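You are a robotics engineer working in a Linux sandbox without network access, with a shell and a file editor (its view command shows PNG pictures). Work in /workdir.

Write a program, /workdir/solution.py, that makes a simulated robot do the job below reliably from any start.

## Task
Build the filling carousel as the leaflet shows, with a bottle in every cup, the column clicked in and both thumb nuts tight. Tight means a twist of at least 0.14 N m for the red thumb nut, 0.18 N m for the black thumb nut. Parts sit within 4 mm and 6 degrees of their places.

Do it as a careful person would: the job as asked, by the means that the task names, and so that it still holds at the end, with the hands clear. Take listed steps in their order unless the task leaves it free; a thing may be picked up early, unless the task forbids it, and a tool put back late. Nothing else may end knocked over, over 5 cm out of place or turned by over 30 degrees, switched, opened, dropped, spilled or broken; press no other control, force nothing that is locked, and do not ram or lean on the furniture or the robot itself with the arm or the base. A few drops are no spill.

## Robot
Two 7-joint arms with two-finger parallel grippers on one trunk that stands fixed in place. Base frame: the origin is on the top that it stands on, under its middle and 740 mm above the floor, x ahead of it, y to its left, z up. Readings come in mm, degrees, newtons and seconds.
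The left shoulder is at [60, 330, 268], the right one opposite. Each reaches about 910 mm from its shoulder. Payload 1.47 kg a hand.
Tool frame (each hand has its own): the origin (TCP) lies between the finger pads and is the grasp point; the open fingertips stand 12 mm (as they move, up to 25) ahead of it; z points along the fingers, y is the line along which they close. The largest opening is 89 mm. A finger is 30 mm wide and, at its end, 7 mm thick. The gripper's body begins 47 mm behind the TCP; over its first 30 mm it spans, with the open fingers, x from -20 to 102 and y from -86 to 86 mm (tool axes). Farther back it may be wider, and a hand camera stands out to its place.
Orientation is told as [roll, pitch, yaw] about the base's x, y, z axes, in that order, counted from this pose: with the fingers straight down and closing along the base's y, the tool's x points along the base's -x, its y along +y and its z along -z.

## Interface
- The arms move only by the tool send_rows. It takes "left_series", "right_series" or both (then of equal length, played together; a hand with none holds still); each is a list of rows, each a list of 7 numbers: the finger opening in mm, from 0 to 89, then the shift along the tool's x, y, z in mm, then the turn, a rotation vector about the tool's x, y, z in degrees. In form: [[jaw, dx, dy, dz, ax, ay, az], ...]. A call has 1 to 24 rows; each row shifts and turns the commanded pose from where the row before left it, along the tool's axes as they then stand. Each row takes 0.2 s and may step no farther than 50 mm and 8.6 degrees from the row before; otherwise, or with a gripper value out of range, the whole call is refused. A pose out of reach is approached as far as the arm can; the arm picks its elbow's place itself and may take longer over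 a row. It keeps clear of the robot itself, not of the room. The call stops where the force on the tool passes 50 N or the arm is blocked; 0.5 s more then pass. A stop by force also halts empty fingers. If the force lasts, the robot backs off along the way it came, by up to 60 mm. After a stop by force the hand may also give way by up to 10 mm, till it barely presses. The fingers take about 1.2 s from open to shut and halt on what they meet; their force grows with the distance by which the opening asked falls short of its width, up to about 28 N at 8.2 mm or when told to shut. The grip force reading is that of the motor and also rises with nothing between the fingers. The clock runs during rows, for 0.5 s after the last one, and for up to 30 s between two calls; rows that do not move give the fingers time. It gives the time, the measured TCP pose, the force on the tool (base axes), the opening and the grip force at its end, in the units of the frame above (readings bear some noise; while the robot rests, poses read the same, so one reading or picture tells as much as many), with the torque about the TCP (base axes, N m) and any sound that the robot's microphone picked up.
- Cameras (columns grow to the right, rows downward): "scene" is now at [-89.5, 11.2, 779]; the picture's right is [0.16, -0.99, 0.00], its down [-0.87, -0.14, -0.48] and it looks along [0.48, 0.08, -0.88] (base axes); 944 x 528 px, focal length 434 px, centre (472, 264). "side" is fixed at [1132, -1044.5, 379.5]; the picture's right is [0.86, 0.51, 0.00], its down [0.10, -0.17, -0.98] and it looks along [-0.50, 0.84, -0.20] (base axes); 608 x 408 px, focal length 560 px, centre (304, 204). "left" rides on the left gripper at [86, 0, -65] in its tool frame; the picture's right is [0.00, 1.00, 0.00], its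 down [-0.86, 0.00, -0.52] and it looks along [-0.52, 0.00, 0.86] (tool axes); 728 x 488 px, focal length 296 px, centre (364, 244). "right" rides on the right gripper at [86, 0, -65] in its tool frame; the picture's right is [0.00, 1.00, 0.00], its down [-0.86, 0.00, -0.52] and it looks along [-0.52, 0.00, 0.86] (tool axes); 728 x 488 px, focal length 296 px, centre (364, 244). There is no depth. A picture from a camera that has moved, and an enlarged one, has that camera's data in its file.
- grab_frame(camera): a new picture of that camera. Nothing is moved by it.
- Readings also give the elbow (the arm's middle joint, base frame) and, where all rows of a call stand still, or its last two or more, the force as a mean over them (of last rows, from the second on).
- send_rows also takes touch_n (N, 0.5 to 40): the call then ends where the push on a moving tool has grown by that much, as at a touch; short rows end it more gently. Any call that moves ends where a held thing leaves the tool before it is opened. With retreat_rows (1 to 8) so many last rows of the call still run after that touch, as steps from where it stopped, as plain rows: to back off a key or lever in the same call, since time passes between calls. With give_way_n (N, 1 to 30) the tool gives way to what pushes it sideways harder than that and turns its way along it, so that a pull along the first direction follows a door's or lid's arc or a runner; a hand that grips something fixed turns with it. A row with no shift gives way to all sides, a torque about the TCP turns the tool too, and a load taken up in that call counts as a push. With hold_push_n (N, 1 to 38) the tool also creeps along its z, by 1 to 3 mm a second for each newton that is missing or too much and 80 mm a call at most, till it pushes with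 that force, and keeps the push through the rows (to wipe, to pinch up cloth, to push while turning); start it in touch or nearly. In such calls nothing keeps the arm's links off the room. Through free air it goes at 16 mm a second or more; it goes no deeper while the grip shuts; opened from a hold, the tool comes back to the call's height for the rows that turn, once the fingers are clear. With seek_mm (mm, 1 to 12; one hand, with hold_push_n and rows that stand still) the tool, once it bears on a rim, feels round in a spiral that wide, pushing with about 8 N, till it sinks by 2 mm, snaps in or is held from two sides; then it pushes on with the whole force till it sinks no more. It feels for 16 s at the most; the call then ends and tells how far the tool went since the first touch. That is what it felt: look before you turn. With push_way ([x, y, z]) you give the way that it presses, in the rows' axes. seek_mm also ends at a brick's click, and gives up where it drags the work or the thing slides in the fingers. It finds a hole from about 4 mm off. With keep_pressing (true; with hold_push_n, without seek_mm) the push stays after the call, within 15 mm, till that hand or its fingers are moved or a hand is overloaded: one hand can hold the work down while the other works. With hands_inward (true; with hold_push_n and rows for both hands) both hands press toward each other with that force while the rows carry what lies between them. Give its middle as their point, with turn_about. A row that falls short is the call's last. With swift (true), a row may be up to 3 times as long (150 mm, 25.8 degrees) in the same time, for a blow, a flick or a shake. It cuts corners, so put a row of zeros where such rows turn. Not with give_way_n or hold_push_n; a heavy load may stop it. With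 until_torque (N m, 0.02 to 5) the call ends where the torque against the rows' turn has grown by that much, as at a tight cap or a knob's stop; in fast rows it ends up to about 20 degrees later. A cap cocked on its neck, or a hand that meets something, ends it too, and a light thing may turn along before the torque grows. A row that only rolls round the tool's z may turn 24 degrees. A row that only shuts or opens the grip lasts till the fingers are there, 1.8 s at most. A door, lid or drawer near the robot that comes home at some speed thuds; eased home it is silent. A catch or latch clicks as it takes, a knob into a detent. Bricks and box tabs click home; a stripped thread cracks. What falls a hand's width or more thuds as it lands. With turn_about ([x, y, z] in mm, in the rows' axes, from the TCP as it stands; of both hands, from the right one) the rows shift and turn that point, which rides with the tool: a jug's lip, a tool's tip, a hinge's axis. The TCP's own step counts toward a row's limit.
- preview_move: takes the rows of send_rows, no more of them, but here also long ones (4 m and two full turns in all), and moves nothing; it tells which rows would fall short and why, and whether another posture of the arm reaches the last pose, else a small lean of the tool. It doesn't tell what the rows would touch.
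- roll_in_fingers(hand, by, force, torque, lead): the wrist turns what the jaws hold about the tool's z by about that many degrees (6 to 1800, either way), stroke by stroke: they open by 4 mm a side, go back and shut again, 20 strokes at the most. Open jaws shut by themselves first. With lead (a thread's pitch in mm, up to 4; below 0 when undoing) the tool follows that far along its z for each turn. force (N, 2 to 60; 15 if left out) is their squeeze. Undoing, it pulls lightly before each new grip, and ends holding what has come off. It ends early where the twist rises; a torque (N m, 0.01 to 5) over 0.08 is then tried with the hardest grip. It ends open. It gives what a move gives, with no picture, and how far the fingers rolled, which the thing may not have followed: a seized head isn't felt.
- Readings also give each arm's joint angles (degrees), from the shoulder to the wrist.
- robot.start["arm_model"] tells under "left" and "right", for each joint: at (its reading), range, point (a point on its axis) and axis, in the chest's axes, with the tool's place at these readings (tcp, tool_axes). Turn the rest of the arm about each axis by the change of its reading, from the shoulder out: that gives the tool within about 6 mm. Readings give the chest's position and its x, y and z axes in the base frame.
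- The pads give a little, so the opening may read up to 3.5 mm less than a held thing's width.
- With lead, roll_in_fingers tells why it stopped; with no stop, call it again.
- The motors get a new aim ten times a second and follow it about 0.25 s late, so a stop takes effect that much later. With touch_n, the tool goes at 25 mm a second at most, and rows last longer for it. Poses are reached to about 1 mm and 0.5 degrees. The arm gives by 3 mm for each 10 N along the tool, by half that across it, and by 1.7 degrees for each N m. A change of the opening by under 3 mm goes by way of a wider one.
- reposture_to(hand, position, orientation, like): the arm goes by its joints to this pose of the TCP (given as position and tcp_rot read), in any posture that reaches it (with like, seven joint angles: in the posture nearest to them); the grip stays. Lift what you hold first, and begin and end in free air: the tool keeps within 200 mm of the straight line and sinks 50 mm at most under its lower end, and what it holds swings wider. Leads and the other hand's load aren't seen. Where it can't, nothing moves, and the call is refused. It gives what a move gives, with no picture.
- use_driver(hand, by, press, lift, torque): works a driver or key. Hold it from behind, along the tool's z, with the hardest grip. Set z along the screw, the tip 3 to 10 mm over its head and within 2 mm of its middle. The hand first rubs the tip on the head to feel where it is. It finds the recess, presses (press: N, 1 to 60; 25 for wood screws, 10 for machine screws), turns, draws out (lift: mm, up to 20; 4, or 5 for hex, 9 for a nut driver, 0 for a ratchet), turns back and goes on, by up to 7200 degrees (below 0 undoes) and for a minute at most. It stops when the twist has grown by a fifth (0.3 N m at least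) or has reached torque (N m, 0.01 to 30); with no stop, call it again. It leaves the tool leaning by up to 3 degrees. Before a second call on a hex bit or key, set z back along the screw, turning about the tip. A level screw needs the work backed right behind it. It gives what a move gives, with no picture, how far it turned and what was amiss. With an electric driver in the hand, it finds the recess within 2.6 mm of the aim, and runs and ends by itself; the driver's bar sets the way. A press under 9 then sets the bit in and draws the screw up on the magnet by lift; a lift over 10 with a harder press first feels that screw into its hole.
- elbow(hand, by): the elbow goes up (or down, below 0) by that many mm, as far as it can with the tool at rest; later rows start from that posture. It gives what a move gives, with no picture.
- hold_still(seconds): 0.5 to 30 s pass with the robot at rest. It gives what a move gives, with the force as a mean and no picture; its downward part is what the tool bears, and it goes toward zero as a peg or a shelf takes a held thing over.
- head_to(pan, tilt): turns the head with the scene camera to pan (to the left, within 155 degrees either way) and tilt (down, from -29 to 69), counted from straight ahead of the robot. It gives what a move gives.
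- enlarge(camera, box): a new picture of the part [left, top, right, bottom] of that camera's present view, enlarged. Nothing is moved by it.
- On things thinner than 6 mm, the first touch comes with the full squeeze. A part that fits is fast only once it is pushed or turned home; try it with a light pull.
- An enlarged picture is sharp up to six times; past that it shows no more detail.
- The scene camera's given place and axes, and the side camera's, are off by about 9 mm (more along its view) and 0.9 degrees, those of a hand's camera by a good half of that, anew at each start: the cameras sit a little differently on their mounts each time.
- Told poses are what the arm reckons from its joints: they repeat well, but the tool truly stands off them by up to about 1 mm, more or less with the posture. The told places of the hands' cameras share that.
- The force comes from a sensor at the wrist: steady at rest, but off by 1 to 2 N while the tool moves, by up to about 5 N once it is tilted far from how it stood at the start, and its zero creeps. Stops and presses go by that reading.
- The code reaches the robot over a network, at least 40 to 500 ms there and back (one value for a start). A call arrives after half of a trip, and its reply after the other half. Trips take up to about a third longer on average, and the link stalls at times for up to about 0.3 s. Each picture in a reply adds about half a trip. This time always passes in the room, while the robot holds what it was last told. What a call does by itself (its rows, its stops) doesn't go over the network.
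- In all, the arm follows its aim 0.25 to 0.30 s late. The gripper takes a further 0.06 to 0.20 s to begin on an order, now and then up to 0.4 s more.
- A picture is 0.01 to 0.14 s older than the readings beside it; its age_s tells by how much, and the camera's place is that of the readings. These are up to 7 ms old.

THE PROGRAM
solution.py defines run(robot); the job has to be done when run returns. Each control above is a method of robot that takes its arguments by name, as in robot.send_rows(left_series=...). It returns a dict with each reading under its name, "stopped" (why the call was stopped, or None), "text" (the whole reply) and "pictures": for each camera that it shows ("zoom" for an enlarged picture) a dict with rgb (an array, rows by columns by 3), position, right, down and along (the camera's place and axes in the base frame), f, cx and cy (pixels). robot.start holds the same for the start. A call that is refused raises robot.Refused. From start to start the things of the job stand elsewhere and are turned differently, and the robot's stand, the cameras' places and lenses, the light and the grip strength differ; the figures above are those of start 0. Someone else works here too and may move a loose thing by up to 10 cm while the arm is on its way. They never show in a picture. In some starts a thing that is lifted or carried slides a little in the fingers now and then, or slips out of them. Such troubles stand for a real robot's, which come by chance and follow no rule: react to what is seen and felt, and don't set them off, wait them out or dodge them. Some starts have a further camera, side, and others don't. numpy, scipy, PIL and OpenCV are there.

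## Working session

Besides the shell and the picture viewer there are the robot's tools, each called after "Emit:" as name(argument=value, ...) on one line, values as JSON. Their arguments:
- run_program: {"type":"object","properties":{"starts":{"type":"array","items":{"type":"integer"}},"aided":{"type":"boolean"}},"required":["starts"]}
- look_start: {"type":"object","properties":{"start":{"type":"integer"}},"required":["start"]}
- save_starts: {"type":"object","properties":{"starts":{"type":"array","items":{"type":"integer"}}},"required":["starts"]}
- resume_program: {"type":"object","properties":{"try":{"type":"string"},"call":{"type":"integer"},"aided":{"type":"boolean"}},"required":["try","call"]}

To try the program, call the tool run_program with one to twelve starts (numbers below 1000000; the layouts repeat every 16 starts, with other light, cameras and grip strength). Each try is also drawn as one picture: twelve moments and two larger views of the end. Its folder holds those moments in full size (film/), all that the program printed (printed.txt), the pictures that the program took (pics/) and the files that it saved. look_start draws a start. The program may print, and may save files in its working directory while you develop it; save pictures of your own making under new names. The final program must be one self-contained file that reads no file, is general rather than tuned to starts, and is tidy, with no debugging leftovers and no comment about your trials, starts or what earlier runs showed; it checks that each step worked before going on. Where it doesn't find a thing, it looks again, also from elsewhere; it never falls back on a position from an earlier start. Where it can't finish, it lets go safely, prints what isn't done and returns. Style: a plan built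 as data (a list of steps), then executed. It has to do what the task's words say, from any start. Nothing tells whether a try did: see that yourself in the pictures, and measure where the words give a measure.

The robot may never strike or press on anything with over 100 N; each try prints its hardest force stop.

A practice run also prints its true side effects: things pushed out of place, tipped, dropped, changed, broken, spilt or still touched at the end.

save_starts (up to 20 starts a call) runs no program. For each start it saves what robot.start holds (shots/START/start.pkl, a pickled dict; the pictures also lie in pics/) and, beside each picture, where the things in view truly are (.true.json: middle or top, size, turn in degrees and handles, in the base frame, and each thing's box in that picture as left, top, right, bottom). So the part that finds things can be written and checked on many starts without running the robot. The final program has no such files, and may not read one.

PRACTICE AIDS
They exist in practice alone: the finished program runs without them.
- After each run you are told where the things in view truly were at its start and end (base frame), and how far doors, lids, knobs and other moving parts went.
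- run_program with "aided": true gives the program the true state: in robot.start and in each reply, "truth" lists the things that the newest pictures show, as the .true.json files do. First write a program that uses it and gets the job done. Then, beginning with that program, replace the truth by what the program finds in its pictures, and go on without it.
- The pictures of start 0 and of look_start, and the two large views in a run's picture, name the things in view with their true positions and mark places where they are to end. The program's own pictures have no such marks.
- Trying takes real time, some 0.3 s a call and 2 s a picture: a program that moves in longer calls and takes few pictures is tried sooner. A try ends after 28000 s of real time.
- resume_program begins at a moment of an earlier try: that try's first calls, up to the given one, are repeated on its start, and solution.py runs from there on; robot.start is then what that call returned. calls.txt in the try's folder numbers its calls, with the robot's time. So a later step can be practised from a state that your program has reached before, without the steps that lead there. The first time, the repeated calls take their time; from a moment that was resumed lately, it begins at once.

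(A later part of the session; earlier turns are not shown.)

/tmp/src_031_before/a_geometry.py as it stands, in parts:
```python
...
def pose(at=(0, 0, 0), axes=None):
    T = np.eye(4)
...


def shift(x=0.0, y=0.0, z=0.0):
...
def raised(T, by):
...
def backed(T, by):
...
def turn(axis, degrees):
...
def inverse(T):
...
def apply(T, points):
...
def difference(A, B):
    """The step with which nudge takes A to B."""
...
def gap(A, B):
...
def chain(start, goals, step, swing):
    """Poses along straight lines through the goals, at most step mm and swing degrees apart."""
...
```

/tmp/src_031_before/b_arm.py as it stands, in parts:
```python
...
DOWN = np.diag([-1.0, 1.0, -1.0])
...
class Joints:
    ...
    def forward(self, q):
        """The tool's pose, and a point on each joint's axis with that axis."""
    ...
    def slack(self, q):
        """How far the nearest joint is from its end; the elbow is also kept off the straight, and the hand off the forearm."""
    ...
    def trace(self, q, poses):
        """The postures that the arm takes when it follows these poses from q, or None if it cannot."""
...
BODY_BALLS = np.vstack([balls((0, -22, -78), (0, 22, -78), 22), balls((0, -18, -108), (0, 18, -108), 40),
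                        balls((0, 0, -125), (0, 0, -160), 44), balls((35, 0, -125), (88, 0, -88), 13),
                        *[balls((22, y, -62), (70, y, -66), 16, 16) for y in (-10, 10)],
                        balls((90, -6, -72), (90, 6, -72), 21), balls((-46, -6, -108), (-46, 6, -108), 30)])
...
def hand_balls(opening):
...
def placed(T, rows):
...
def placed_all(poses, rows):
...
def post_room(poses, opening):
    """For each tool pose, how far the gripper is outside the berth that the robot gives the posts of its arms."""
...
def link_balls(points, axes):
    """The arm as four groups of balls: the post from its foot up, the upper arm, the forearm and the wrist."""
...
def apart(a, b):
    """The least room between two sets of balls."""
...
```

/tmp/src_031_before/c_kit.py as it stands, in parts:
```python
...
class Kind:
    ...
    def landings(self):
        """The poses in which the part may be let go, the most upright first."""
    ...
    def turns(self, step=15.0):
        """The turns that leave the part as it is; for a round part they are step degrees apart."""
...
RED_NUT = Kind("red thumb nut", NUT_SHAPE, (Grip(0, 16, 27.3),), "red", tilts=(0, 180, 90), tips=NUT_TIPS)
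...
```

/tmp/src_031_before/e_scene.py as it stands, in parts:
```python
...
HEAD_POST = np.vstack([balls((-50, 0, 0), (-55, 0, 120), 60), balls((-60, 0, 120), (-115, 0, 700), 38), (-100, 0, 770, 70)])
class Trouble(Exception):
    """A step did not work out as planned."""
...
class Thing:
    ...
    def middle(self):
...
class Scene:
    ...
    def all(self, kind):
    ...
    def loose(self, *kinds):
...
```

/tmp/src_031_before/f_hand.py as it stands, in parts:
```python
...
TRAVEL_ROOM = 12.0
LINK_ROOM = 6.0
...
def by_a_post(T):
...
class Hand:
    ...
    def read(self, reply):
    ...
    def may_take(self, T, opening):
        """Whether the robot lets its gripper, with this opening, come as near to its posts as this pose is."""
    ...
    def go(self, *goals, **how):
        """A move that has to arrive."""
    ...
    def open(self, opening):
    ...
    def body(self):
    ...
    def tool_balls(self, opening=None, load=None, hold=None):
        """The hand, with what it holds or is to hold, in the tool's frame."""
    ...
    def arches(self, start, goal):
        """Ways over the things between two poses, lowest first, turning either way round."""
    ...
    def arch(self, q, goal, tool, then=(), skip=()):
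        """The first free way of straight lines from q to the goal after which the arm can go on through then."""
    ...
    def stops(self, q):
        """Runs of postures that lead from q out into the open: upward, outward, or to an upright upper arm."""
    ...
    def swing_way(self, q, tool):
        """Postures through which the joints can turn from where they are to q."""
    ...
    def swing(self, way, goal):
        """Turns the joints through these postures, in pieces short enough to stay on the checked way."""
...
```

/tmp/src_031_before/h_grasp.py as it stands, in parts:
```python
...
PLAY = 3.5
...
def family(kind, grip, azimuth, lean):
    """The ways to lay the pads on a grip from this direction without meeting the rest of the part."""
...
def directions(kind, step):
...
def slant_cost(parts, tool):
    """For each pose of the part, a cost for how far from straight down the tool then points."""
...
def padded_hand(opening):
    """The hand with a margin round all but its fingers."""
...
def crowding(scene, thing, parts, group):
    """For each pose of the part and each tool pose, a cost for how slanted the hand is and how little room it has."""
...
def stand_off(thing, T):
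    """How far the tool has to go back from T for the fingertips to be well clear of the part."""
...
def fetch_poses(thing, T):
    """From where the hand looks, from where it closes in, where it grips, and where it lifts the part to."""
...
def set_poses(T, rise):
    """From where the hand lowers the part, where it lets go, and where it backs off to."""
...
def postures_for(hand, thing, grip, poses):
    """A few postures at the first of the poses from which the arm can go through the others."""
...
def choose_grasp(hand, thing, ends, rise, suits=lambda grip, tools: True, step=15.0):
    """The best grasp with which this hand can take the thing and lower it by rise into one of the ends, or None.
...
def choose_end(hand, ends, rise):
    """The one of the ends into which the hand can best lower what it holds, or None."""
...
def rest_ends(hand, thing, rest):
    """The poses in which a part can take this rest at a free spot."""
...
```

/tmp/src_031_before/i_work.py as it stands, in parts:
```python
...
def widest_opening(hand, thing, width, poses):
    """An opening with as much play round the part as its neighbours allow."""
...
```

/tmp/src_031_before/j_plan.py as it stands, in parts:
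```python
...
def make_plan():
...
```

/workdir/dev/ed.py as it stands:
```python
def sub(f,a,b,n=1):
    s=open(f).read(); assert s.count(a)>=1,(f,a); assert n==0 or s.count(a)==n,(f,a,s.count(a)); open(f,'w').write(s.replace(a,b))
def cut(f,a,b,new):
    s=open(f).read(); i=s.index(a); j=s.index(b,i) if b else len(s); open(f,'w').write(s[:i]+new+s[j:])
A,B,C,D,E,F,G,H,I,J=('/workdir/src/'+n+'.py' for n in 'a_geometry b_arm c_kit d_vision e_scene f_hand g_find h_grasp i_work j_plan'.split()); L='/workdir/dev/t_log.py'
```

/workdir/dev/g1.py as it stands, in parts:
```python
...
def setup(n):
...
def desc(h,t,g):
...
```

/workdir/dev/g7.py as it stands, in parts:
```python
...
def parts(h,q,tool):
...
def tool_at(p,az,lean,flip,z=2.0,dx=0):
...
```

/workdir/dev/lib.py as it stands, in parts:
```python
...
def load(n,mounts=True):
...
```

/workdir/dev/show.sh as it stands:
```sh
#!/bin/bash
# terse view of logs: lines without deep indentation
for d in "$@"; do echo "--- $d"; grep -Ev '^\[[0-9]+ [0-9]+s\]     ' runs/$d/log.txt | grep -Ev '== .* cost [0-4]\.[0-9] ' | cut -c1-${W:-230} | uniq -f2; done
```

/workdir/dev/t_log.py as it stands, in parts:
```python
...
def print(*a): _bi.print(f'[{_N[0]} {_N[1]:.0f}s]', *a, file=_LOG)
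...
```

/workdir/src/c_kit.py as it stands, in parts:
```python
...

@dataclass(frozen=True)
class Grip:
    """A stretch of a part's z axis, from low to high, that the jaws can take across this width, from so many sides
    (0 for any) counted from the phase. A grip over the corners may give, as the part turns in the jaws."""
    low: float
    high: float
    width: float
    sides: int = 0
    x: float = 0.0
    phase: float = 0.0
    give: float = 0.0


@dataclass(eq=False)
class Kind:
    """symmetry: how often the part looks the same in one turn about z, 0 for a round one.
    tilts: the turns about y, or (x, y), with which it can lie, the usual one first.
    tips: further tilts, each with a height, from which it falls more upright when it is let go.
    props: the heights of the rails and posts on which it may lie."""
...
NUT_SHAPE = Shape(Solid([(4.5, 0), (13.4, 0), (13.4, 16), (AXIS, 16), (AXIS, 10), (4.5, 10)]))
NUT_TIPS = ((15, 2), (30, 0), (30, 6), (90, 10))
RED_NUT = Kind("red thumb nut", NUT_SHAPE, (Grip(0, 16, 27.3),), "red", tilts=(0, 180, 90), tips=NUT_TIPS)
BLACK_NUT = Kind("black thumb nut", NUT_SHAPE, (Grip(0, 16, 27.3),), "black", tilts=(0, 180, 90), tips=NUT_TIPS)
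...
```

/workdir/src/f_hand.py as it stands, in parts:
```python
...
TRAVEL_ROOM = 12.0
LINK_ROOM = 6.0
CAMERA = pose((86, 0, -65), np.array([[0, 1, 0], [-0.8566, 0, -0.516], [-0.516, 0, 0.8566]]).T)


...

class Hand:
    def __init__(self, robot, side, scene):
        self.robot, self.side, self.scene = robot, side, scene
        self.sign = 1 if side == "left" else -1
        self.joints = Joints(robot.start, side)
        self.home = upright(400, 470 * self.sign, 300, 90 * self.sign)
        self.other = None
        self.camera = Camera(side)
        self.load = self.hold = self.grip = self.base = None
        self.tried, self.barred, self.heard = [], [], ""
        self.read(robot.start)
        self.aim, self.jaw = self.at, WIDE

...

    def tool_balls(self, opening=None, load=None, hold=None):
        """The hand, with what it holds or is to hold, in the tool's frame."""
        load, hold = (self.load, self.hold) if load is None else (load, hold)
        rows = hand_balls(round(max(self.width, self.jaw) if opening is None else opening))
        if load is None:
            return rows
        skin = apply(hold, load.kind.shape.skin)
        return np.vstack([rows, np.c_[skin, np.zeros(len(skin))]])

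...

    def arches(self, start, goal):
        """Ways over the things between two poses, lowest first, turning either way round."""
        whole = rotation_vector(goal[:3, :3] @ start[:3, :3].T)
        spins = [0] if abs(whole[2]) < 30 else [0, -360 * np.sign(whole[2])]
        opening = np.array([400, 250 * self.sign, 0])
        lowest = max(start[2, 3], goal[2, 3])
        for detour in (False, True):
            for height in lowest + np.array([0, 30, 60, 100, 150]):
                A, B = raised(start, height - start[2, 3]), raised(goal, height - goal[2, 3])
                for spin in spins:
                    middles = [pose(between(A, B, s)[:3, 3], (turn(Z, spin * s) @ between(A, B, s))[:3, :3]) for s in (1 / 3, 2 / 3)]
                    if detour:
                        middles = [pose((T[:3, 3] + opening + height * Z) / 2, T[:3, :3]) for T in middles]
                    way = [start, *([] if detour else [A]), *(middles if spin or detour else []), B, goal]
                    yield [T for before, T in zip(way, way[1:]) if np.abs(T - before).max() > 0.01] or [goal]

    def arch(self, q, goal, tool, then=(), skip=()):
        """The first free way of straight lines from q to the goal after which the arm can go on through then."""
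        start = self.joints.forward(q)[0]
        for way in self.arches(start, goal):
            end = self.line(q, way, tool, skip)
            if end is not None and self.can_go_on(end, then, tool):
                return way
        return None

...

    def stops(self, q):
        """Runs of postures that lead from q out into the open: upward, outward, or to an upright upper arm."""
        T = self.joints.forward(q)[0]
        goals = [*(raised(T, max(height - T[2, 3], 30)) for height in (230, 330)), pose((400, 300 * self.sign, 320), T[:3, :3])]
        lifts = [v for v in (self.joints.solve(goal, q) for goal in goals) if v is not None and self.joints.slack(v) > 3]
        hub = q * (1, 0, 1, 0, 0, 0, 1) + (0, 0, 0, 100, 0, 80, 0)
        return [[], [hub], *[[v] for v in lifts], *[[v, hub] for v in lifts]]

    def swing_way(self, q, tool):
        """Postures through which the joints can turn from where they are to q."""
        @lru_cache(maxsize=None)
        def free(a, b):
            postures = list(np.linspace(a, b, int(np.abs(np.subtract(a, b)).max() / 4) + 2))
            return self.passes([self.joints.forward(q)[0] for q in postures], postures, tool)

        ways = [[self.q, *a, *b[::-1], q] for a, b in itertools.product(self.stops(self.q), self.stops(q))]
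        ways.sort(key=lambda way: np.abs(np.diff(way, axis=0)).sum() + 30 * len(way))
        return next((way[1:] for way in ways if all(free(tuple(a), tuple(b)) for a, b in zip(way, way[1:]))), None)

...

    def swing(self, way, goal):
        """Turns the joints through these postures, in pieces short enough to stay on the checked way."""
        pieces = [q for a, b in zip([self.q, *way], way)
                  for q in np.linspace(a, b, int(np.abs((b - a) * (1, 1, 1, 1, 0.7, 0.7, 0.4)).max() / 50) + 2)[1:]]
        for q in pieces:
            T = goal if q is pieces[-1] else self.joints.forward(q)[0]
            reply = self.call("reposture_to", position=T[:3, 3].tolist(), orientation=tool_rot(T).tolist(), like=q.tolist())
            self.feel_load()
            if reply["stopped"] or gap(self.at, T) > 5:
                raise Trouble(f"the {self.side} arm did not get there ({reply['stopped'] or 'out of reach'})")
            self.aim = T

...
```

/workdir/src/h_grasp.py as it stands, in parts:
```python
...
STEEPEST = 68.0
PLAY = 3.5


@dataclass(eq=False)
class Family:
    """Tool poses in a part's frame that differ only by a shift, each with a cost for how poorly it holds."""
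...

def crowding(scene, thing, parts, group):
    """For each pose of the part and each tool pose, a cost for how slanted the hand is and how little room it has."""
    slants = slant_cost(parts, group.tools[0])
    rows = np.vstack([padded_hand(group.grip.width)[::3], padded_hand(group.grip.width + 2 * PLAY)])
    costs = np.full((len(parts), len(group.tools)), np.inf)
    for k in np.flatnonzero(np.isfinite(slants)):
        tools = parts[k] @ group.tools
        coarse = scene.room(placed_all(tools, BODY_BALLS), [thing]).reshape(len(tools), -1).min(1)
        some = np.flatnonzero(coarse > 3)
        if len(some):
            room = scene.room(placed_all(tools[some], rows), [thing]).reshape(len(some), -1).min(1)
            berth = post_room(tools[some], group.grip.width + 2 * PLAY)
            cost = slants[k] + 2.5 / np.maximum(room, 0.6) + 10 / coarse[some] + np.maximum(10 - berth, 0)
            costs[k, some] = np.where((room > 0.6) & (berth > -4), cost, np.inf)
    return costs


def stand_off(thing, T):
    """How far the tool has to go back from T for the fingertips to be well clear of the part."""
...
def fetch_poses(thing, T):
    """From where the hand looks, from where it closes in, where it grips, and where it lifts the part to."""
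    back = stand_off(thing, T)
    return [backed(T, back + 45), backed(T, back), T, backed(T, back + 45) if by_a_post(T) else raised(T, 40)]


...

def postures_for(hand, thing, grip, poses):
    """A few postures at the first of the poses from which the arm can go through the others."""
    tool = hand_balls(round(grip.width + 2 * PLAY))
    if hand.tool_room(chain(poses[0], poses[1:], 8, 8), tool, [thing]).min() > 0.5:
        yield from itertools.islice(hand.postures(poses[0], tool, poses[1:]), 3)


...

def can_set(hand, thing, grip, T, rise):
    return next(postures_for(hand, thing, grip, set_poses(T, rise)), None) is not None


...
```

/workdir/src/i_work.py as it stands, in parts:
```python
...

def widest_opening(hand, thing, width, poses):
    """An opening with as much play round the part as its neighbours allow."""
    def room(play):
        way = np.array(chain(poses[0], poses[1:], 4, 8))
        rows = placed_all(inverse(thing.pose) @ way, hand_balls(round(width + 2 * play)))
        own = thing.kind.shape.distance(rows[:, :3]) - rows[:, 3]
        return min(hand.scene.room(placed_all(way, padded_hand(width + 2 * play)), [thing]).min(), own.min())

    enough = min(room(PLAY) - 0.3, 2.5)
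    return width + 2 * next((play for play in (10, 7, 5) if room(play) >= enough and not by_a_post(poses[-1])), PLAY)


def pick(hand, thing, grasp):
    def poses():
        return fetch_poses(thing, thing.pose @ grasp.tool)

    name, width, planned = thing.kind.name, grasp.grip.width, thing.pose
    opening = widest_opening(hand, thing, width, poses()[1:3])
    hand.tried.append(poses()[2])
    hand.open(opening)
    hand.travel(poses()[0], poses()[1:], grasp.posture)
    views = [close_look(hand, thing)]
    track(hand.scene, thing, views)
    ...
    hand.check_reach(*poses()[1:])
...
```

```bash
cd /workdir; cat > /tmp/e.py <<'EOF'
exec(open('/workdir/dev/ed.py').read())
cut(F,'    def tool_balls(self','    def arches(self','''    def tool_balls(self, opening):
        """The hand, with what it holds, in the tool's frame."""
        skin = apply(self.hold, self.load.kind.shape.skin) if self.load else np.zeros((0, 3))
        return np.vstack([hand_balls(round(opening)), np.c_[skin, np.zeros(len(skin))]])

    def link_room(self, postures, opening):
        """The room of the links among the things, and of the arm to itself and to the other arm."""
        fixed, tool = np.vstack([self.other.body(), HEAD_POST]), self.tool_balls(opening)
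        coarse = np.vstack([tool[tool[:, 3] > 10], tool[tool[:, 3] <= 10][::8]])
        room, moving = 40.0, []
        for q in postures:
            T, points, axes = self.joints.forward(q)
            post, upper, fore, wrist = link_balls(points, axes)
            hand = placed(T, coarse)
            moving += [upper, fore, wrist]
            room = min(room, apart(np.vstack([upper, fore, wrist, hand]), fixed) - 20, post_room(T, opening)[0] + 10,
                       apart(hand, post) - 2, apart(np.vstack([fore, wrist]), post) - 34, apart(np.vstack([wrist, hand]), upper) - 30)
        return min(room, float(self.scene.room(np.vstack(moving)).min()) - 6)

    def tool_room(self, poses, tool, skip=()):
        """The least room of the hand at each of these poses."""
        return self.scene.room(placed_all(np.array(poses), tool), (self.load, *skip)).reshape(len(poses), -1).min(1)

    def judge(self, ends, opening):
        """A test of whether postures on a way between these two are free; near its ends it may be as tight as there."""
        tool, link_need = self.tool_balls(opening), min(LINK_ROOM, self.link_room(ends[:1], opening) - 2)

        def survey(postures):
            poses = np.array([self.joints.forward(q)[0] for q in postures])
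            return poses[:, :3, 3], np.c_[self.tool_room(poses, tool), post_room(poses, opening)]

        def passes(postures):
            if self.link_room(postures[::-2], opening) < link_need:
                return False
            places, rooms = survey(postures)
            needs = end_rooms - 1.5 + 0.1 * cdist(places, end_places)[..., None]
            return (rooms >= np.minimum(needs.min(1), TRAVEL_ROOM)).all()

        end_places, end_rooms = survey(ends)
        return passes

    # ---- ways

''')
cut(F,'    def arch(self, q','    def stops(self','''    def arch(self, goal, opening, then):
        """The first free way of straight lines to the goal after which the arm can go on through then."""
        for way in self.arches(self.at, goal):
            postures = self.joints.trace(self.q, chain(self.at, way, 18, 8))
            if postures and self.can_go_on(postures[-1], then, opening) and self.judge([self.q, postures[-1]], opening)(postures):
                return way
        return None

    def can_go_on(self, q, then, opening):
        if self.link_room([q], opening) < LINK_ROOM:
            return False
        postures = self.joints.trace(q, chain(self.joints.forward(q)[0], then, 40, 8)) if then else [q]
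        return bool(postures) and self.link_room(postures[::-2], opening) >= LINK_ROOM

    def postures(self, goal, opening, then=()):
        """The postures at the goal from which the arm can go on through then, best first."""
        def cost(q):
            return (-min(self.link_room([q], opening), 25) - 0.5 * min(self.joints.slack(q), 30)
                    + 0.04 * np.abs(q - self.q).sum() + 0.04 * abs(q[2]))
        return (q for q in sorted(self.joints.postures(goal), key=cost) if self.can_go_on(q, then, opening))

''')
cut(F,'    def swing_way(self','    def swing(self','''    def swing_way(self, q, opening):
        """Postures through which the joints can turn from where they are to q, or None."""
        passes = self.judge([self.q, q], opening)

        @lru_cache(maxsize=None)
        def free(a, b):
            postures = list(np.linspace(a, b, int(np.abs(np.subtract(a, b)).max() / 4) + 2)[1:])
            return self.joints.slack(postures[-1]) > 3 and passes(postures)

        ways = [[self.q, *a, *b[::-1], q] for a, b in itertools.product(self.stops(self.q), self.stops(q))]
        ways.sort(key=lambda way: np.abs(np.diff(way, axis=0)).sum() + 30 * len(way))
        way = next((way for way in ways if all(free(tuple(a), tuple(b)) for a, b in zip(way, way[1:]))), None)
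        if not way and any(behind_the_leaflet(self.joints.forward(end)[0]) for end in (self.q, q)):
            way = winding_way(self.q, q, lambda a, b: free(tuple(a), tuple(b)))
        return way and way[1:]

    def travel(self, goal, then=(), posture=None):
        """Takes the hand to the goal through free air, in a posture from which it can go on through then."""
        opening = max(self.width, self.jaw)
        if self.tool_room([goal], self.tool_balls(opening))[0] < -2:
            raise Trouble(f"there is no room for the {self.side} hand")
        near = gap(self.at, goal) < 150 and np.linalg.norm(difference(self.at, goal)[3:]) < 100
        way = self.arch(goal, opening, then) if self.load or (near and posture is None) else None
        if way:
            return self.go(*way, step=35 if self.load else 48)
        for q in itertools.chain([] if posture is None else [posture], self.postures(goal, opening, then)):
            way = self.swing_way(q, opening)
            if way:
                return self.swing(way, goal)
        way = self.arch(goal, opening, then)
        if not way:
            raise Trouble(f"the {self.side} hand has no free way")
        self.go(*way)

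''')
sub(F,'''class Hand:
''','''def behind_the_leaflet(T):
    return T[0, 3] < 160 and T[2, 3] < 120


def winding_way(start, goal, free):
    """Postures that lead through a tight place, or None: free turns branch out at random from both ends till they meet."""
    def grow(tree, aim):
        way = tree[cdist([way[-1] * SWEEP for way in tree], [aim * SWEEP]).argmin()]
        for q in np.linspace(way[-1], aim, int(np.linalg.norm((aim - way[-1]) * SWEEP) / 10) + 2)[1:]:
            if not free(way[-1], q):
                break
            way = [*way, q]
            tree.append(way)
        return way

    chance, trees = np.random.default_rng(0), ([[start]], [[goal]])
    for k in range(600):
        one, other = trees[k % 2], trees[1 - k % 2]
        branch = grow(one, one[chance.integers(len(one))][-1] + chance.normal(0, 15, 7) / SWEEP)
        match = grow(other, branch[-1])
        if np.allclose(branch[-1], match[-1]):
            rest, way = (branch + match[-2::-1])[::1 - 2 * (k % 2)], [start]
            while len(rest) > 1:
                rest = rest[next(n for n in range(len(rest) - 1, 0, -1) if n == 1 or free(rest[0], rest[n])):]
                way.append(rest[0])
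            return way
    return None


class Hand:
''')
sub(F,'''LINK_ROOM = 6.0
''','''LINK_ROOM = 6.0
SWEEP = np.array([1, 1, 1, 1, 0.7, 0.7, 0.4])  # how much room a turn of each joint takes
''')
sub(F,'(1, 1, 1, 1, 0.7, 0.7, 0.4)).max()','SWEEP).max()')
sub(C,'''    give: float = 0.0

''','''    give: float = 0.0
    play: float = PLAY

    @property
    def opening(self):
        return self.width + 2 * self.play

''')
sub(C,'''@dataclass(frozen=True)
class Grip:''','''PLAY = 3.5


@dataclass(frozen=True)
class Grip:''')
sub(C,'''as the part turns in the jaws."""''','''as the part turns in the jaws.
    The open fingers leave play on either side; with much of it they straddle an arm's post."""''')
sub(C,'''NUT_TIPS = ''','''NUT_GRIPS = (Grip(0, 16, 27.3), Grip(6, 16, 27.3), Grip(6, 16, 27.3, play=20))
NUT_TIPS = ''')
sub(C,'(Grip(0, 16, 27.3),)','NUT_GRIPS',2)
sub(H,'PLAY = 3.5\n','')
sub(H,'group.grip.width + 2 * PLAY','group.grip.opening',2)
sub(H,'''    back = stand_off(thing, T)
    return [backed(T, back + 45), backed(T, back), T, backed(T, back + 45) if by_a_post(T) else raised(T, 40)]''',
'''    near = backed(T, stand_off(thing, T))
    if by_a_post(T):
        return [backed(near, 8), near, T, backed(near, 8)]
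    return [backed(near, 45), near, T, raised(T, 40)]''')
cut(H,'def postures_for','def can_set','''def postures_for(hand, thing, opening, poses):
    """A few postures at the first of the poses from which the arm can go through the others."""
    if hand.tool_room(chain(poses[0], poses[1:], 8, 8), hand_balls(round(opening)), [thing]).min() > 0.5:
        yield from itertools.islice(hand.postures(poses[0], opening, poses[1:]), 3)


def fetch_posture(hand, thing, grip, T):
    """A posture that the arm can get into, and from which it can fetch the part at the tool pose T; or None."""
    for q in postures_for(hand, thing, grip.opening, fetch_poses(thing, T)):
        if not hand.may_take(T, grip.opening):
            break
        if hand.swing_way(q, grip.opening):
            return q
    return None


''')
sub(H,'postures_for(hand, thing, grip, set_poses','postures_for(hand, thing, grip.width + 2 * PLAY, set_poses')
sub(I,'''def widest_opening(hand, thing, width, poses):''','''def widest_opening(hand, thing, grip, poses):''')
sub(I,'hand_balls(round(width + 2 * play))','hand_balls(round(grip.width + 2 * play))')
sub(I,'padded_hand(width + 2 * play)','padded_hand(grip.width + 2 * play)')
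sub(I,'return width + 2 * next((play for play in (10, 7, 5) if room(play) >= enough and not by_a_post(poses[-1])), PLAY)','return grip.width + 2 * next((play for play in (10, 7, 5) if room(play) >= enough and not by_a_post(poses[-1])), grip.play)')
sub(I,'widest_opening(hand, thing, width, poses()','widest_opening(hand, thing, grasp.grip, poses()')
EOF
python /tmp/e.py; cat > dev/g5.py <<'EOF'
# move_aside planning for a part at given places: g5.py layout kind x,y[,yaw] ...
import sys; _a=sys.argv; sys.argv=['x']; __name__='x'
exec(open('/workdir/dev/g1.py').read())
_ww=winding_way
def winding_way(a,b,f):
    t0=time.time(); w=_ww(a,b,f); print('     wind',w and len(w),round(time.time()-t0,1),flush=True); return w
for p in _a[3:]:
    p=[float(x) for x in p.split(',')]; sc,r,H=setup(int(_a[1])); t=sc.one(globals()[_a[2]]); t.pose=shift(*p[:2],0)@turn(Z,p[2] if len(p)>2 else 0); t0=time.time(); g=None
    for rest,h in itertools.product(t.kind.landings()[:1],sorted(H,key=lambda h:-h.sign*t.middle[1])):
        g=choose_grasp(h,t,rest_ends(h,t,rest),10,step=7.5)
        if g: break
    print(p,g and (desc(h,t,g),g.grip.low,g.grip.play,(-(t.pose@g.tool)[:3,2]).round(2),g.posture.round()), round(time.time()-t0),'s previews',getattr(r,'previews',0),flush=True)
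    if g:
      try:
        P=fetch_poses(t,t.pose@g.tool); h.open(g.grip.opening); n=len(r.log); h.travel(P[0],P[1:],g.posture); print('    in',len(r.log)-n); h.go(*P[1:3]); h.open(g.grip.width); h.load,h.hold,h.grip=t,inverse(g.tool),g.grip; h.go(P[3]); n=len(r.log)
        end=choose_end(h,rest_ends(h,t,rest),10); a,*th=set_poses(end@inverse(h.hold),10); h.travel(a,th); print('    out',[x[0] for x in r.log[n:]],end[:3,3], round(time.time()-t0))
      except Trouble as e: print('   TROUBLE',e)
EOF
export OMP_NUM_THREADS=1; timeout 500 python dev/g5.py 9 RED_NUT 89,-209 71,-224 > /tmp/a.txt 2>&1 & timeout 500 python dev/g5.py 9 RED_NUT 115,-302 68,-243 > /tmp/b.txt 2>&1; wait; cat /tmp/a.txt /tmp/b.txt | cut -c1-220
```

```text
     wind None 4.0
     wind 5 1.6
     wind 3 1.3
     wind None 3.5
     wind 5 1.4
     wind 3 1.0
     wind 5 2.4
     wind 3 0.9
[89.0, -209.0] ('r c9.2 w27 l30 tip8,10.0', 6, 3.5, array([-0.35,  0.35,  0.87]), array([ 166.,  -57.,  -69.,  168.,  -53.,   91., -164.])) 66 s previews 8
     wind 3 0.9
    in 5
     wind 5 2.5
    out ['rep', 'rep', 'rep', 'rep', 'rep', 'rep'] [ 388. -216.    4.] 70
     wind 5 1.3
     wind 5 0.8
     wind 5 3.8
[71.0, -224.0] ('r c9.2 w27 l30 tip8,10.0', 6, 3.5, array([-0.3 ,  0.4 ,  0.87]), array([160., -47., -62., 170., -44.,  81.,  17.])) 43 s previews 3
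     wind 5 0.8
    in 7
     wind 5 0.8
    out ['rep', 'rep', 'rep', 'rep'] [ 388. -228.    4.] 46
[115.0, -302.0] None 101 s previews 2
     wind None 3.9
     wind None 3.9
     wind None 3.3
[68.0, -243.0] None 103 s previews 5
```

```bash
cd /workdir; cat > dev/g6.py <<'EOF'
# candidates near a post: g6.py layout KIND x,y,yaw
import sys; _b=sys.argv; sys.argv=['x']
exec(open('/workdir/dev/g7.py').read())
sc,r,H=setup(int(_b[1])); kind=globals()[_b[2]]; t=min(sc.all(kind),key=lambda t:t.middle[0])
p=[float(x) for x in _b[3].split(',')]; t.pose=shift(*p[:2],0)@turn(Z,p[2])
for st in make_plan():
    if st.kind is kind: break
    u=max(sc.loose(st.kind),key=lambda t:t.middle[0]); u.pose=sc.one(st.onto).pose@st.seat; u.built=True
starts=np.array([t.pose@T for T in kind.turns(7.5)]); out=[]
for d in directions(kind,7.5):
    tool=turn(Z,d[1])@turn(Y,d[2])@pose(axes=DOWN)
    if not np.isfinite(slant_cost(starts,tool).min()): continue
    g=family(kind,*d)
    if not len(g.tools): continue
    c=crowding(sc,t,starts,g)
    for i in range(len(starts)):
        if np.isfinite(c[i]).any():
            k=(c[i]+g.costs).argmin(); T=starts[i]@g.tools[k]; h=H[1]; op=g.grip.opening; P=fetch_poses(t,T)
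            def bestq(T):
                qs=h.joints.postures(T)
                if not qs: return -99,''
                q=max(qs,key=lambda q:h.link_room([q],op)); d=parts(h,q,hand_balls(round(op))); d['hp']+=14; return round(h.link_room([q],op)),min(d,key=d.get)
            out.append((bestq(T),bestq(P[0]),round(post_room(T,op)[0],1),round(c[i,k]+g.costs[k],1),g.grip.low,g.grip.play,i*7.5,d[2],len(list(postures_for(h,t,op,P))),round(h.tool_room(chain(P[0],P[1:],8,8),hand_balls(round(op)),[t]).min(),1)))
out.sort(key=lambda o:-min(o[0][0],o[1][0]))
for o in out[:22]: print(*o)
EOF
export OMP_NUM_THREADS=1; python dev/g6.py 9 RED_NUT 115,-302,0 > /tmp/a.txt 2>&1 & python dev/g6.py 9 RED_NUT 68,-243,0 > /tmp/b.txt 2>&1; wait; cat /tmp/a.txt; echo; cat /tmp/b.txt
```

```text
(5, 'hp') (12, 'hu') -2.6 22.6 6 20 210.0 -37.5 3 5.9
(4, 'hp') (12, 'hp') -3.3 23.6 6 20 202.5 -37.5 3 5.9

(7, 'hp') (11, 'head') -3.0 21.5 0 3.5 142.5 45.0 2 1.8
(7, 'hp') (11, 'head') -3.0 21.8 6 3.5 142.5 45.0 2 1.8
(5, 'scene') (5, 'head') 5.8 14.3 6 3.5 285.0 -37.5 0 1.8
(5, 'scene') (5, 'head') 5.8 14.2 6 20 285.0 -37.5 0 5.9
(4, 'hu') (7, 'head') 2.4 15.8 0 3.5 285.0 -37.5 3 1.8
(4, 'hp') (6, 'head') -1.7 21.7 6 3.5 315.0 -37.5 0 1.8
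(-2, 'scene') (5, 'scene') 8.0 12.0 6 3.5 277.5 -37.5 0 1.8
(-2, 'scene') (5, 'scene') 10.3 10.1 6 20 277.5 -37.5 0 5.9
(-3, 'hu') (4, 'scene') 4.6 13.6 0 3.5 277.5 -37.5 0 1.8
(5, 'hp') (-5, 'head') 0.4 17.8 0 3.5 292.5 -37.5 0 1.8
(2, 'hp') (-5, 'head') -2.9 21.1 0 3.5 307.5 -37.5 0 1.8
(-6, 'scene') (3, 'scene') -3.0 21.7 0 3.5 97.5 45.0 0 1.8
(-6, 'scene') (3, 'scene') -3.0 21.9 6 3.5 97.5 45.0 0 1.8
(-6, 'scene') (3, 'scene') -3.0 21.9 6 20 97.5 45.0 0 5.5
(9, 'hp') (-7, 'head') 3.6 16.4 6 3.5 292.5 -37.5 0 1.8
(5, 'hp') (-7, 'head') -0.2 20.2 6 3.5 307.5 -37.5 0 1.8
(11, 'head') (-7, 'head') 1.4 18.6 6 20 292.5 -37.5 0 5.9
(3, 'hp') (-9, 'head') -1.4 19.6 0 3.5 300.0 -37.5 0 1.8
(7, 'hp') (-12, 'head') 1.6 18.4 6 3.5 300.0 -37.5 0 1.8
(7, 'hp') (-12, 'head') -2.9 22.9 6 20 300.0 -37.5 0 5.9
(-13, 'scene') (-7, 'scene') -3.2 22.4 0 3.5 90.0 45.0 0 1.8
(-13, 'scene') (-7, 'scene') -3.2 22.7 6 3.5 90.0 45.0 0 1.8
```

```bash
cd /workdir; cat > /tmp/e.py <<'EOF'
exec(open('/workdir/dev/ed.py').read())
sub(F,'''                       apart(hand, post) - 2, apart(np.vstack([fore''','''                       apart(np.vstack([fore''')
sub(F,'range(600)','range(1500)')
cut(H,'''        tools = parts[k] @ group.tools
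        coarse''','''    return costs


def stand_off''','''        tools = parts[k] @ group.tools
        berth = post_room(tools, group.grip.opening)
        coarse = least_room(scene, thing, tools, BODY_BALLS, berth > -4)
        room = least_room(scene, thing, tools, rows, coarse > 3)
        cost = slants[k] + 2.5 / np.maximum(room, 0.6) + 10 / np.maximum(coarse, 3) + np.maximum(10 - berth, 0)
        costs[k] = np.where(room > 0.6, cost, np.inf)
''')
sub(H,'''def crowding(''','''def least_room(scene, thing, tools, rows, wanted):
    """The room of these balls at each of the wanted tool poses, the thing aside; 0 for the other poses."""
    room = np.zeros(len(tools))
    if wanted.any():
        room[wanted] = scene.room(placed_all(tools[wanted], rows), [thing]).reshape(wanted.sum(), -1).min(1)
    return room


def crowding(''')
sub(I,'step=7.5','step=5')
EOF
python /tmp/e.py; sed -i 's/step=7.5/step=5/' dev/g5.py dev/g1.py; export OMP_NUM_THREADS=1; timeout 500 python -m cProfile -s cumtime dev/g5.py 9 RED_NUT 68,-243 > /tmp/a.txt 2>&1 & timeout 500 python dev/g5.py 9 RED_NUT 115,-302 89,-209 > /tmp/b.txt 2>&1; wait; head -60 /tmp/a.txt | cut -c1-160; cat /tmp/b.txt | cut -c1-220
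```

```text
     wind 3 5.0
     wind None 8.8
     wind None 13.1
     wind None 15.9
     wind 5 14.3
     wind None 11.0
     wind None 10.7
     wind 3 4.3
     wind None 13.8
     wind None 11.9
[68.0, -243.0] ('r c16.7 w27 l35 tip0,10.0', 6, 3.5, array([-0.1 ,  0.56,  0.82]), array([ 46., -28.,  55., 167.,  18.,  67., -22.])) 125 s previews 10
     wind 5 16.0
    in 5
     wind 4 9.9
    out ['rep', 'rep', 'rep', 'rep'] [ 436. -168.    4.] 153
         72231095 function calls (72209419 primitive calls) in 153.420 seconds

   Ordered by: cumulative time

   ncalls  tottime  percall  cumtime  percall filename:lineno(function)
    397/1    0.008    0.000  153.425  153.425 {built-in method builtins.exec}
        1    0.000    0.000  153.425  153.425 g5.py:1(<module>)
       12    0.001    0.000  136.713   11.393 f_hand.py:259(swing_way)
       12    0.014    0.001  134.629   11.219 g5.py:5(winding_way)
       12    0.719    0.060  134.614   11.218 f_hand.py:24(winding_way)
    31588   16.846    0.001  130.228    0.004 f_hand.py:26(grow)
        1    0.033    0.033  124.703  124.703 h_grasp.py:145(choose_grasp)
       77    0.006    0.000  123.465    1.603 h_grasp.py:170(best_of_family)
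      168    0.001    0.000  115.362    0.687 h_grasp.py:172(<lambda>)
      168    0.023    0.000  115.361    0.687 h_grasp.py:119(fetch_posture)
    40519    0.514    0.000  110.667    0.003 f_hand.py:263(free)
    47964    0.433    0.000  109.129    0.002 f_hand.py:272(<lambda>)
    39928    0.505    0.000  108.572    0.003 f_hand.py:202(passes)
    41987    1.861    0.000   84.594    0.002 f_hand.py:176(link_room)
    67984    8.246    0.000   48.651    0.001 e_scene.py:55(room)
        2    0.005    0.003   26.699   13.350 f_hand.py:275(travel)
    23899    0.203    0.000   26.646    0.001 f_hand.py:198(survey)
   107109    5.436    0.000   24.302    0.000 b_arm.py:155(link_balls)
    47688    0.544    0.000   21.859    0.000 a_geometry.py:229(distance)
   358475   14.479    0.000   20.414    0.000 a_geometry.py:138(distance)
    24072    0.125    0.000   19.440    0.001 f_hand.py:190(tool_room)
    41987    0.338    0.000   15.799    0.000 f_hand.py:167(body)
   857001    8.488    0.000   14.152    0.000 b_arm.py:106(balls)
   181607    8.058    0.000   12.919    0.000 b_arm.py:30(forward)
   345681    1.825    0.000   11.633    0.000 distance.py:2793(cdist)
  3327787   10.460    0.000   10.460    0.000 {method 'reduce' of 'numpy.ufunc' objects}
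   120905    1.417    0.000   10.354    0.000 b_arm.py:141(placed_all)
    94850    1.769    0.000    9.714    0.000 b_arm.py:146(post_room)
   195366    3.076    0.000    9.564    0.000 b_arm.py:170(apart)
  2047897    8.781    0.000    9.255    0.000 a_geometry.py:46(apply)
       81    0.006    0.000    8.174    0.101 h_grasp.py:133(pose_costs)
       81    0.160    0.002    8.167    0.101 h_grasp.py:80(crowding)
   345681    6.773    0.000    6.773    0.000 {built-in method scipy.spatial._distance_pybind.cdist_euclidean}
   676828    0.311    0.000    6.548    0.000 einsumfunc.py:1057(einsum)
    11280    0.062    0.000    6.477    0.001 h_grasp.py:72(least_room)
   676828    6.237    0.000    6.237    0.000 {built-in method numpy._core._multiarray_umath.c_einsum}
   935537    2.876    0.000    5.959    0.000 shape_base.py:220(vstack)
   301778    4.375    0.000    5.856    0.000 _index_tricks_impl.py:344(__getitem__)
  1427668    0.652    0.000    5.418    0.000 e_scene.py:27(middle)
   406731    0.253    0.000    5.128    0.000 {method 'max' of 'numpy.ndarray' objects}
[115.0, -302.0] None 6 s previews 5
     wind 4 0.9
     wind 3 0.8
     wind 5 7.7
     wind 4 1.4
     wind 3 1.3
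     wind 5 7.9
     wind 3 1.6
[89.0, -209.0] ('r c9.2 w27 l30 tip8,10.0', 6, 3.5, array([-0.35,  0.35,  0.87]), array([ 166.,  -57.,  -69.,  168.,  -53.,   91., -164.])) 49 s previews 7
     wind 3 0.9
    in 5
     wind 5 3.0
    out ['rep', 'rep', 'rep', 'rep', 'rep', 'rep'] [ 388. -216.    4.] 53
```

```bash
cd /workdir; sed -i 's/7\.5/5/g' dev/g6.py; export OMP_NUM_THREADS=1; python dev/g6.py 9 RED_NUT 115,-302,0 2>&1 | head; cat > /tmp/q.py <<'EOF'
import sys; sys.argv=['x']
exec(open('/workdir/dev/g7.py').read())
p=(115,-302)
for lean in (35,38,40,42,45):
  for op in (34,50,67,80,89):
    u=(11.5-1.5-15*np.sin(np.radians(lean)))/np.tan(np.radians(lean))
    T=tool_at(p,27,lean,1,1.5,u); y=op/2
    half = np.array([(-2, 1.2 * y, 27.5, 23), (-1.5, 52 + 0.14 * y, -37, 24), (0, 0, -97, 74), (83, 0, -51, 20), (1, 59 + y / 2, -53, 20)])
    posts = np.array([(60, -330, z, radius) for z, radius in ((60, 65.5), (125, 61.5), (190, 60))])
    hb=placed(T,half); print(lean,op,round(u,1),(cdist(hb[:,:3],posts[:,:3])-hb[:,3:]-posts[:,3]).min(1).round(1),'table',round((placed(T,BODY_BALLS)@[0,0,1,-1]).min(),1))
EOF
python /tmp/q.py; ls /tmp/*.pkl /workdir/data | head -80
```

```text
(8, 'hp') (14, 'hp') -2.2 24.3 6 20 205 -40.0 3 5.3
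(7, 'hp') (14, 'hu') -2.7 24.9 6 20 210 -40.0 3 5.3
(7, 'hp') (12, 'hp') -3.1 22.2 6 20 205 -35.0 3 6.6
(7, 'hp') (11, 'hu') -3.1 22.1 6 20 210 -35.0 3 6.6
35 34 2.0 [-6.8 22.5 -1.1 93.2 43.5] table 16.7
35 50 2.0 [-3.9 23.1 -1.1 93.2 45.6] table 16.7
35 67 2.0 [ 0.3 23.7 -1.1 93.2 48. ] table 16.7
35 80 2.0 [ 4.1 24.1 -1.1 93.2 49.9] table 16.7
35 89 2.0 [ 7.  24.4 -1.1 93.2 51.2] table 16.7
38 34 1.0 [-8.1 23.9  3.4 93.9 45.2] table 10.6
38 50 1.0 [-5.1 24.5  3.4 93.9 47.3] table 10.6
38 67 1.0 [-0.9 25.1  3.4 93.9 49.7] table 10.6
38 80 1.0 [ 2.9 25.5  3.4 93.9 51.5] table 10.6
38 89 1.0 [ 5.9 25.8  3.4 93.9 52.8] table 10.6
40 34 0.4 [-8.8 24.9  6.4 94.4 46.4] table 6.4
40 50 0.4 [-5.8 25.5  6.4 94.4 48.5] table 6.4
40 67 0.4 [-1.6 26.1  6.4 94.4 50.8] table 6.4
40 80 0.4 [ 2.3 26.5  6.4 94.4 52.7] table 6.4
40 89 0.4 [ 5.2 26.8  6.4 94.4 54. ] table 6.4
42 34 -0.0 [-9.5 26.   9.5 95.  47.7] table 2.2
42 50 -0.0 [-6.5 26.5  9.5 95.  49.7] table 2.2
42 67 -0.0 [-2.2 27.1  9.5 95.  52. ] table 2.2
42 80 -0.0 [ 1.7 27.6  9.5 95.  53.8] table 2.2
42 89 -0.0 [ 4.6 27.9  9.5 95.  55.1] table 2.2
45 34 -0.6 [-10.4  27.7  12.6  95.8  49.6] table -4.1
45 50 -0.6 [-7.4 28.2 12.6 95.8 51.6] table -4.1
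45 67 -0.6 [-3.1 28.8 12.6 95.8 53.9] table -4.1
45 80 -0.6 [ 0.9 29.2 12.6 95.8 55.7] table -4.1
45 89 -0.6 [ 3.9 29.5 12.6 95.8 56.9] table -4.1
/tmp/bd.pkl
/tmp/survey.pkl

/workdir/data:
mounts.pkl
prev2.pkl
prev_in.pkl
s0.pkl
s1.pkl
s10.pkl
s11.pkl
s12.pkl
s13.pkl
s14.pkl
s15.pkl
s2.pkl
s3.pkl
s4.pkl
s5.pkl
s6.pkl
s7.pkl
s8.pkl
s9.pkl
scene0.pkl
scene1.pkl
scene10.pkl
scene11.pkl
scene12.pkl
scene13.pkl
scene14.pkl
scene15.pkl
scene2.pkl
scene3.pkl
scene4.pkl
scene5.pkl
scene6.pkl
scene7.pkl
scene8.pkl
scene9.pkl
```

```bash
cd /workdir; cat > /tmp/e.py <<'EOF'
exec(open('/workdir/dev/ed.py').read())
sub(C,'play=20','play=30')
sub(H,'''    rows = np.vstack([padded_hand(group.grip.width)[::3], padded_hand(group.grip.opening)])''',
'''    closing = [padded_hand(opening)[::3] for opening in np.arange(group.grip.width, group.grip.opening, 15)]
    rows = np.vstack([*closing, padded_hand(group.grip.opening)])''')
cut(F,'def winding_way','class Hand:','''def winding_way(start, goal, free, hints):
    """Postures that lead through a tight place, or None: free turns branch out from both ends till they meet,
    first toward the postures of the hints and then at random."""
    trees, tips = ([[start]], [[goal]]), [start[None], goal[None]]

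    def grow(side, aim):
        way = trees[side][np.linalg.norm((tips[side] - aim) * SWEEP, axis=1).argmin()]
        for q in np.linspace(way[-1], aim, int(np.linalg.norm((aim - way[-1]) * SWEEP) / STRIDE) + 2)[1:]:
            if not free(way[-1], q):
                break
            way, tips[side] = [*way, q], np.vstack([tips[side], q])
            trees[side].append(way)
        return way

    chance, aims = np.random.default_rng(len(hints)), [*hints, *hints[::-1]]
    for k in range(TRIES):
        side = k % 2
        aim = aims[k // 2] if k // 2 < len(aims) else chance.choice(tips[side]) + chance.normal(0, SIGMA, 7) / SWEEP
        branch = grow(side, aim)
        match = grow(1 - side, branch[-1])
        if np.allclose(branch[-1], match[-1]):
            return straightened((branch + match[-2::-1])[::1 - 2 * side], free)
    return None


def straightened(way, free):
    """The way without those postures that can be cut."""
    if len(way) < 3:
        return way
    ahead = next(k for k in range(len(way) - 1, 0, -1) if k == 1 or free(way[0], way[k]))
    return [way[0], *straightened(way[ahead:], free)]


STRIDE, SIGMA, TRIES = 10, 15, 1500


''')
sub(F,'''            way = winding_way(self.q, q, lambda a, b: free(tuple(a), tuple(b)))
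''','''            way = winding_way(self.q, q, lambda a, b: free(tuple(a), tuple(b)), self.trail)
            self.trail = way or self.trail
''')
sub(F,'self.tried, self.barred, self.heard = [], [], ""','self.tried, self.barred, self.trail, self.heard = [], [], [], ""')
EOF
python /tmp/e.py; sed -i 's/def winding_way(a,b,f):/def winding_way(a,b,f,h):/; s/_ww(a,b,f)/_ww(a,b,f,h)/' dev/g5.py
cat > /tmp/q.py <<'EOF'
import sys; _c=sys.argv; sys.argv=['x']
exec(open('/workdir/dev/g7.py').read())
sc,r,H=setup(9); t=sc.one(RED_NUT); h=H[1]; cases=[]
for p,az,lean,flip in [((68,-243),142.5,45,0),((68,-243),105,37,1),((68,-243),100,35,1),((89,-209),135,30,0),((71,-224),130,32,1),((80,-240),125,37,1)]:
    t.pose=shift(*p,0); T=tool_at(p,az,lean,flip,1.5,0); P=fetch_poses(t,T)
    cases+=[(p,q) for q in list(postures_for(h,t,34.3,P))[:2]]
print(len(cases))
for STRIDE,SIGMA in eval(_c[1]):
    out=[]
    for p,q in cases:
        t.pose=shift(*p,0); h.trail=[]; t0=time.time(); w=h.swing_way(q,34.3); out.append(f"{len(w) if w else '-'}/{time.time()-t0:.1f}")
    print(STRIDE,SIGMA,*out,flush=True)
EOF
export OMP_NUM_THREADS=1; python /tmp/q.py "[(10,15),(6,15),(6,6),(10,30)]" > /tmp/a.txt 2>&1 &  python /tmp/q.py "[(4,4),(6,30),(4,10),(15,15)]" > /tmp/b.txt 2>&1; wait; cat /tmp/a.txt /tmp/b.txt
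```

```text
6
10 15 -/7.0 4/2.1 3/4.0 4/4.4 -/6.7 4/7.1
6 15 -/17.5 -/11.0 4/3.9 3/7.3 3/9.2 -/8.5
6 6 -/5.6 -/5.7 -/8.0 -/10.7 -/9.5 -/9.0
10 30 -/11.5 3/3.5 4/5.0 5/7.4 4/6.7 3/5.2
6
4 4 -/7.5 -/6.9 -/7.7 -/7.9 -/9.3 -/8.6
6 30 -/11.7 -/11.9 3/8.5 4/6.2 3/8.9 4/8.2
4 10 -/11.9 -/11.9 4/16.0 3/6.9 6/11.5 -/12.6
15 15 -/7.6 4/2.9 4/4.3 4/5.6 4/6.2 -/8.6
```

```bash
cd /workdir; export OMP_NUM_THREADS=1; python /tmp/q.py "[(15,30),(15,45),(10,50),(8,70)]" > /tmp/a.txt 2>&1 &  python /tmp/q.py "[(20,30),(20,45),(10,40),(12,70)]" > /tmp/b.txt 2>&1; wait; cat /tmp/a.txt /tmp/b.txt; W=150 dev/show.sh 027_start17 | grep -v SHORT | head -20;  W=150 dev/show.sh 028_start17 | grep -v SHORT | head -20
```

```text
6
15 30 -/8.5 4/3.2 3/3.9 5/5.5 3/6.2 -/9.1
15 45 8/8.6 3/1.9 4/5.1 3/4.6 5/6.2 5/4.9
10 50 8/7.4 3/1.7 5/5.5 5/5.2 4/7.4 4/5.4
8 70 5/9.7 5/5.9 4/4.7 4/5.5 3/4.8 4/8.4
6
20 30 -/9.5 4/2.1 3/3.9 3/3.9 4/3.0 -/9.2
20 45 5/7.9 3/1.3 4/3.0 3/3.6 5/4.5 -/7.5
10 40 4/12.2 3/2.0 5/4.7 4/7.3 4/6.9 4/5.7
12 70 5/3.6 3/1.2 4/5.6 5/4.0 4/5.9 4/6.4
--- 027_start17
[55 72s] survey 44cpu ['bottle'] [array([ 1.8,  3.9, -2. ,  0. ,  0.5,  0.2]), array([-0.4, -3.4, -2.6, -0.3, -0.1, -0. ])]
[96 157s]  SLID turntable [-0.3 -0.7  3.1  0.1  0.   1.3] w 29.7  g [-0. -0.  1.] 0.78 0.77
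[96 157s] turntable: the turntable has slid in the fingers
[99 164s]  SLID turntable [-1.  -0.4  1.3 -0.1 -0.1  0.1] w 29.7  g [ 0. -0.  1.] 0.80 0.77
[107 174s] == red thumb nut [ 199. -334.    8.] t0 right None 0cpu
[110 178s] == red thumb nut [ 199. -334.    8.] t0 left cost 5.7 w27.3 slant 0 tip [-0.  -0.   5.5] 1cpu
[117 186s] red thumb nut: the red thumb nut is not where it was
[143 219s] stock 28cpu gone [] new [('red thumb nut', [115.0, -302.0, 8.0], 0)] missing ['bottle']
[143 219s] == red thumb nut [ 115. -302.    8.] t0 right None 0cpu
[145 252s] == red thumb nut [ 115. -302.    8.] t0 left None 0cpu
[147 267s] == red thumb nut [ 115. -302.    8.] t0 right None 13cpu
[147 267s] == red thumb nut [ 115. -302.    8.] t0 left None 22cpu
[148 267s] == red thumb nut [ 115. -302.    8.] t0 right None 14cpu
[148 267s] == red thumb nut [ 115. -302.    8.] t0 left None 22cpu
[149 267s] == red thumb nut [ 115. -302.    8.] t0 right None 14cpu
[149 267s] == red thumb nut [ 115. -302.    8.] t0 left None 22cpu
[150 267s] == red thumb nut [ 115. -302.    8.] t0 right None 14cpu
[150 267s] == red thumb nut [ 115. -302.    8.] t0 left None 23cpu
[151 267s] == red thumb nut [ 115. -302.    8.] t0 right None 10cpu
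--- 028_start17grep: runs/028_start17/log.txt: No such file or directory
```

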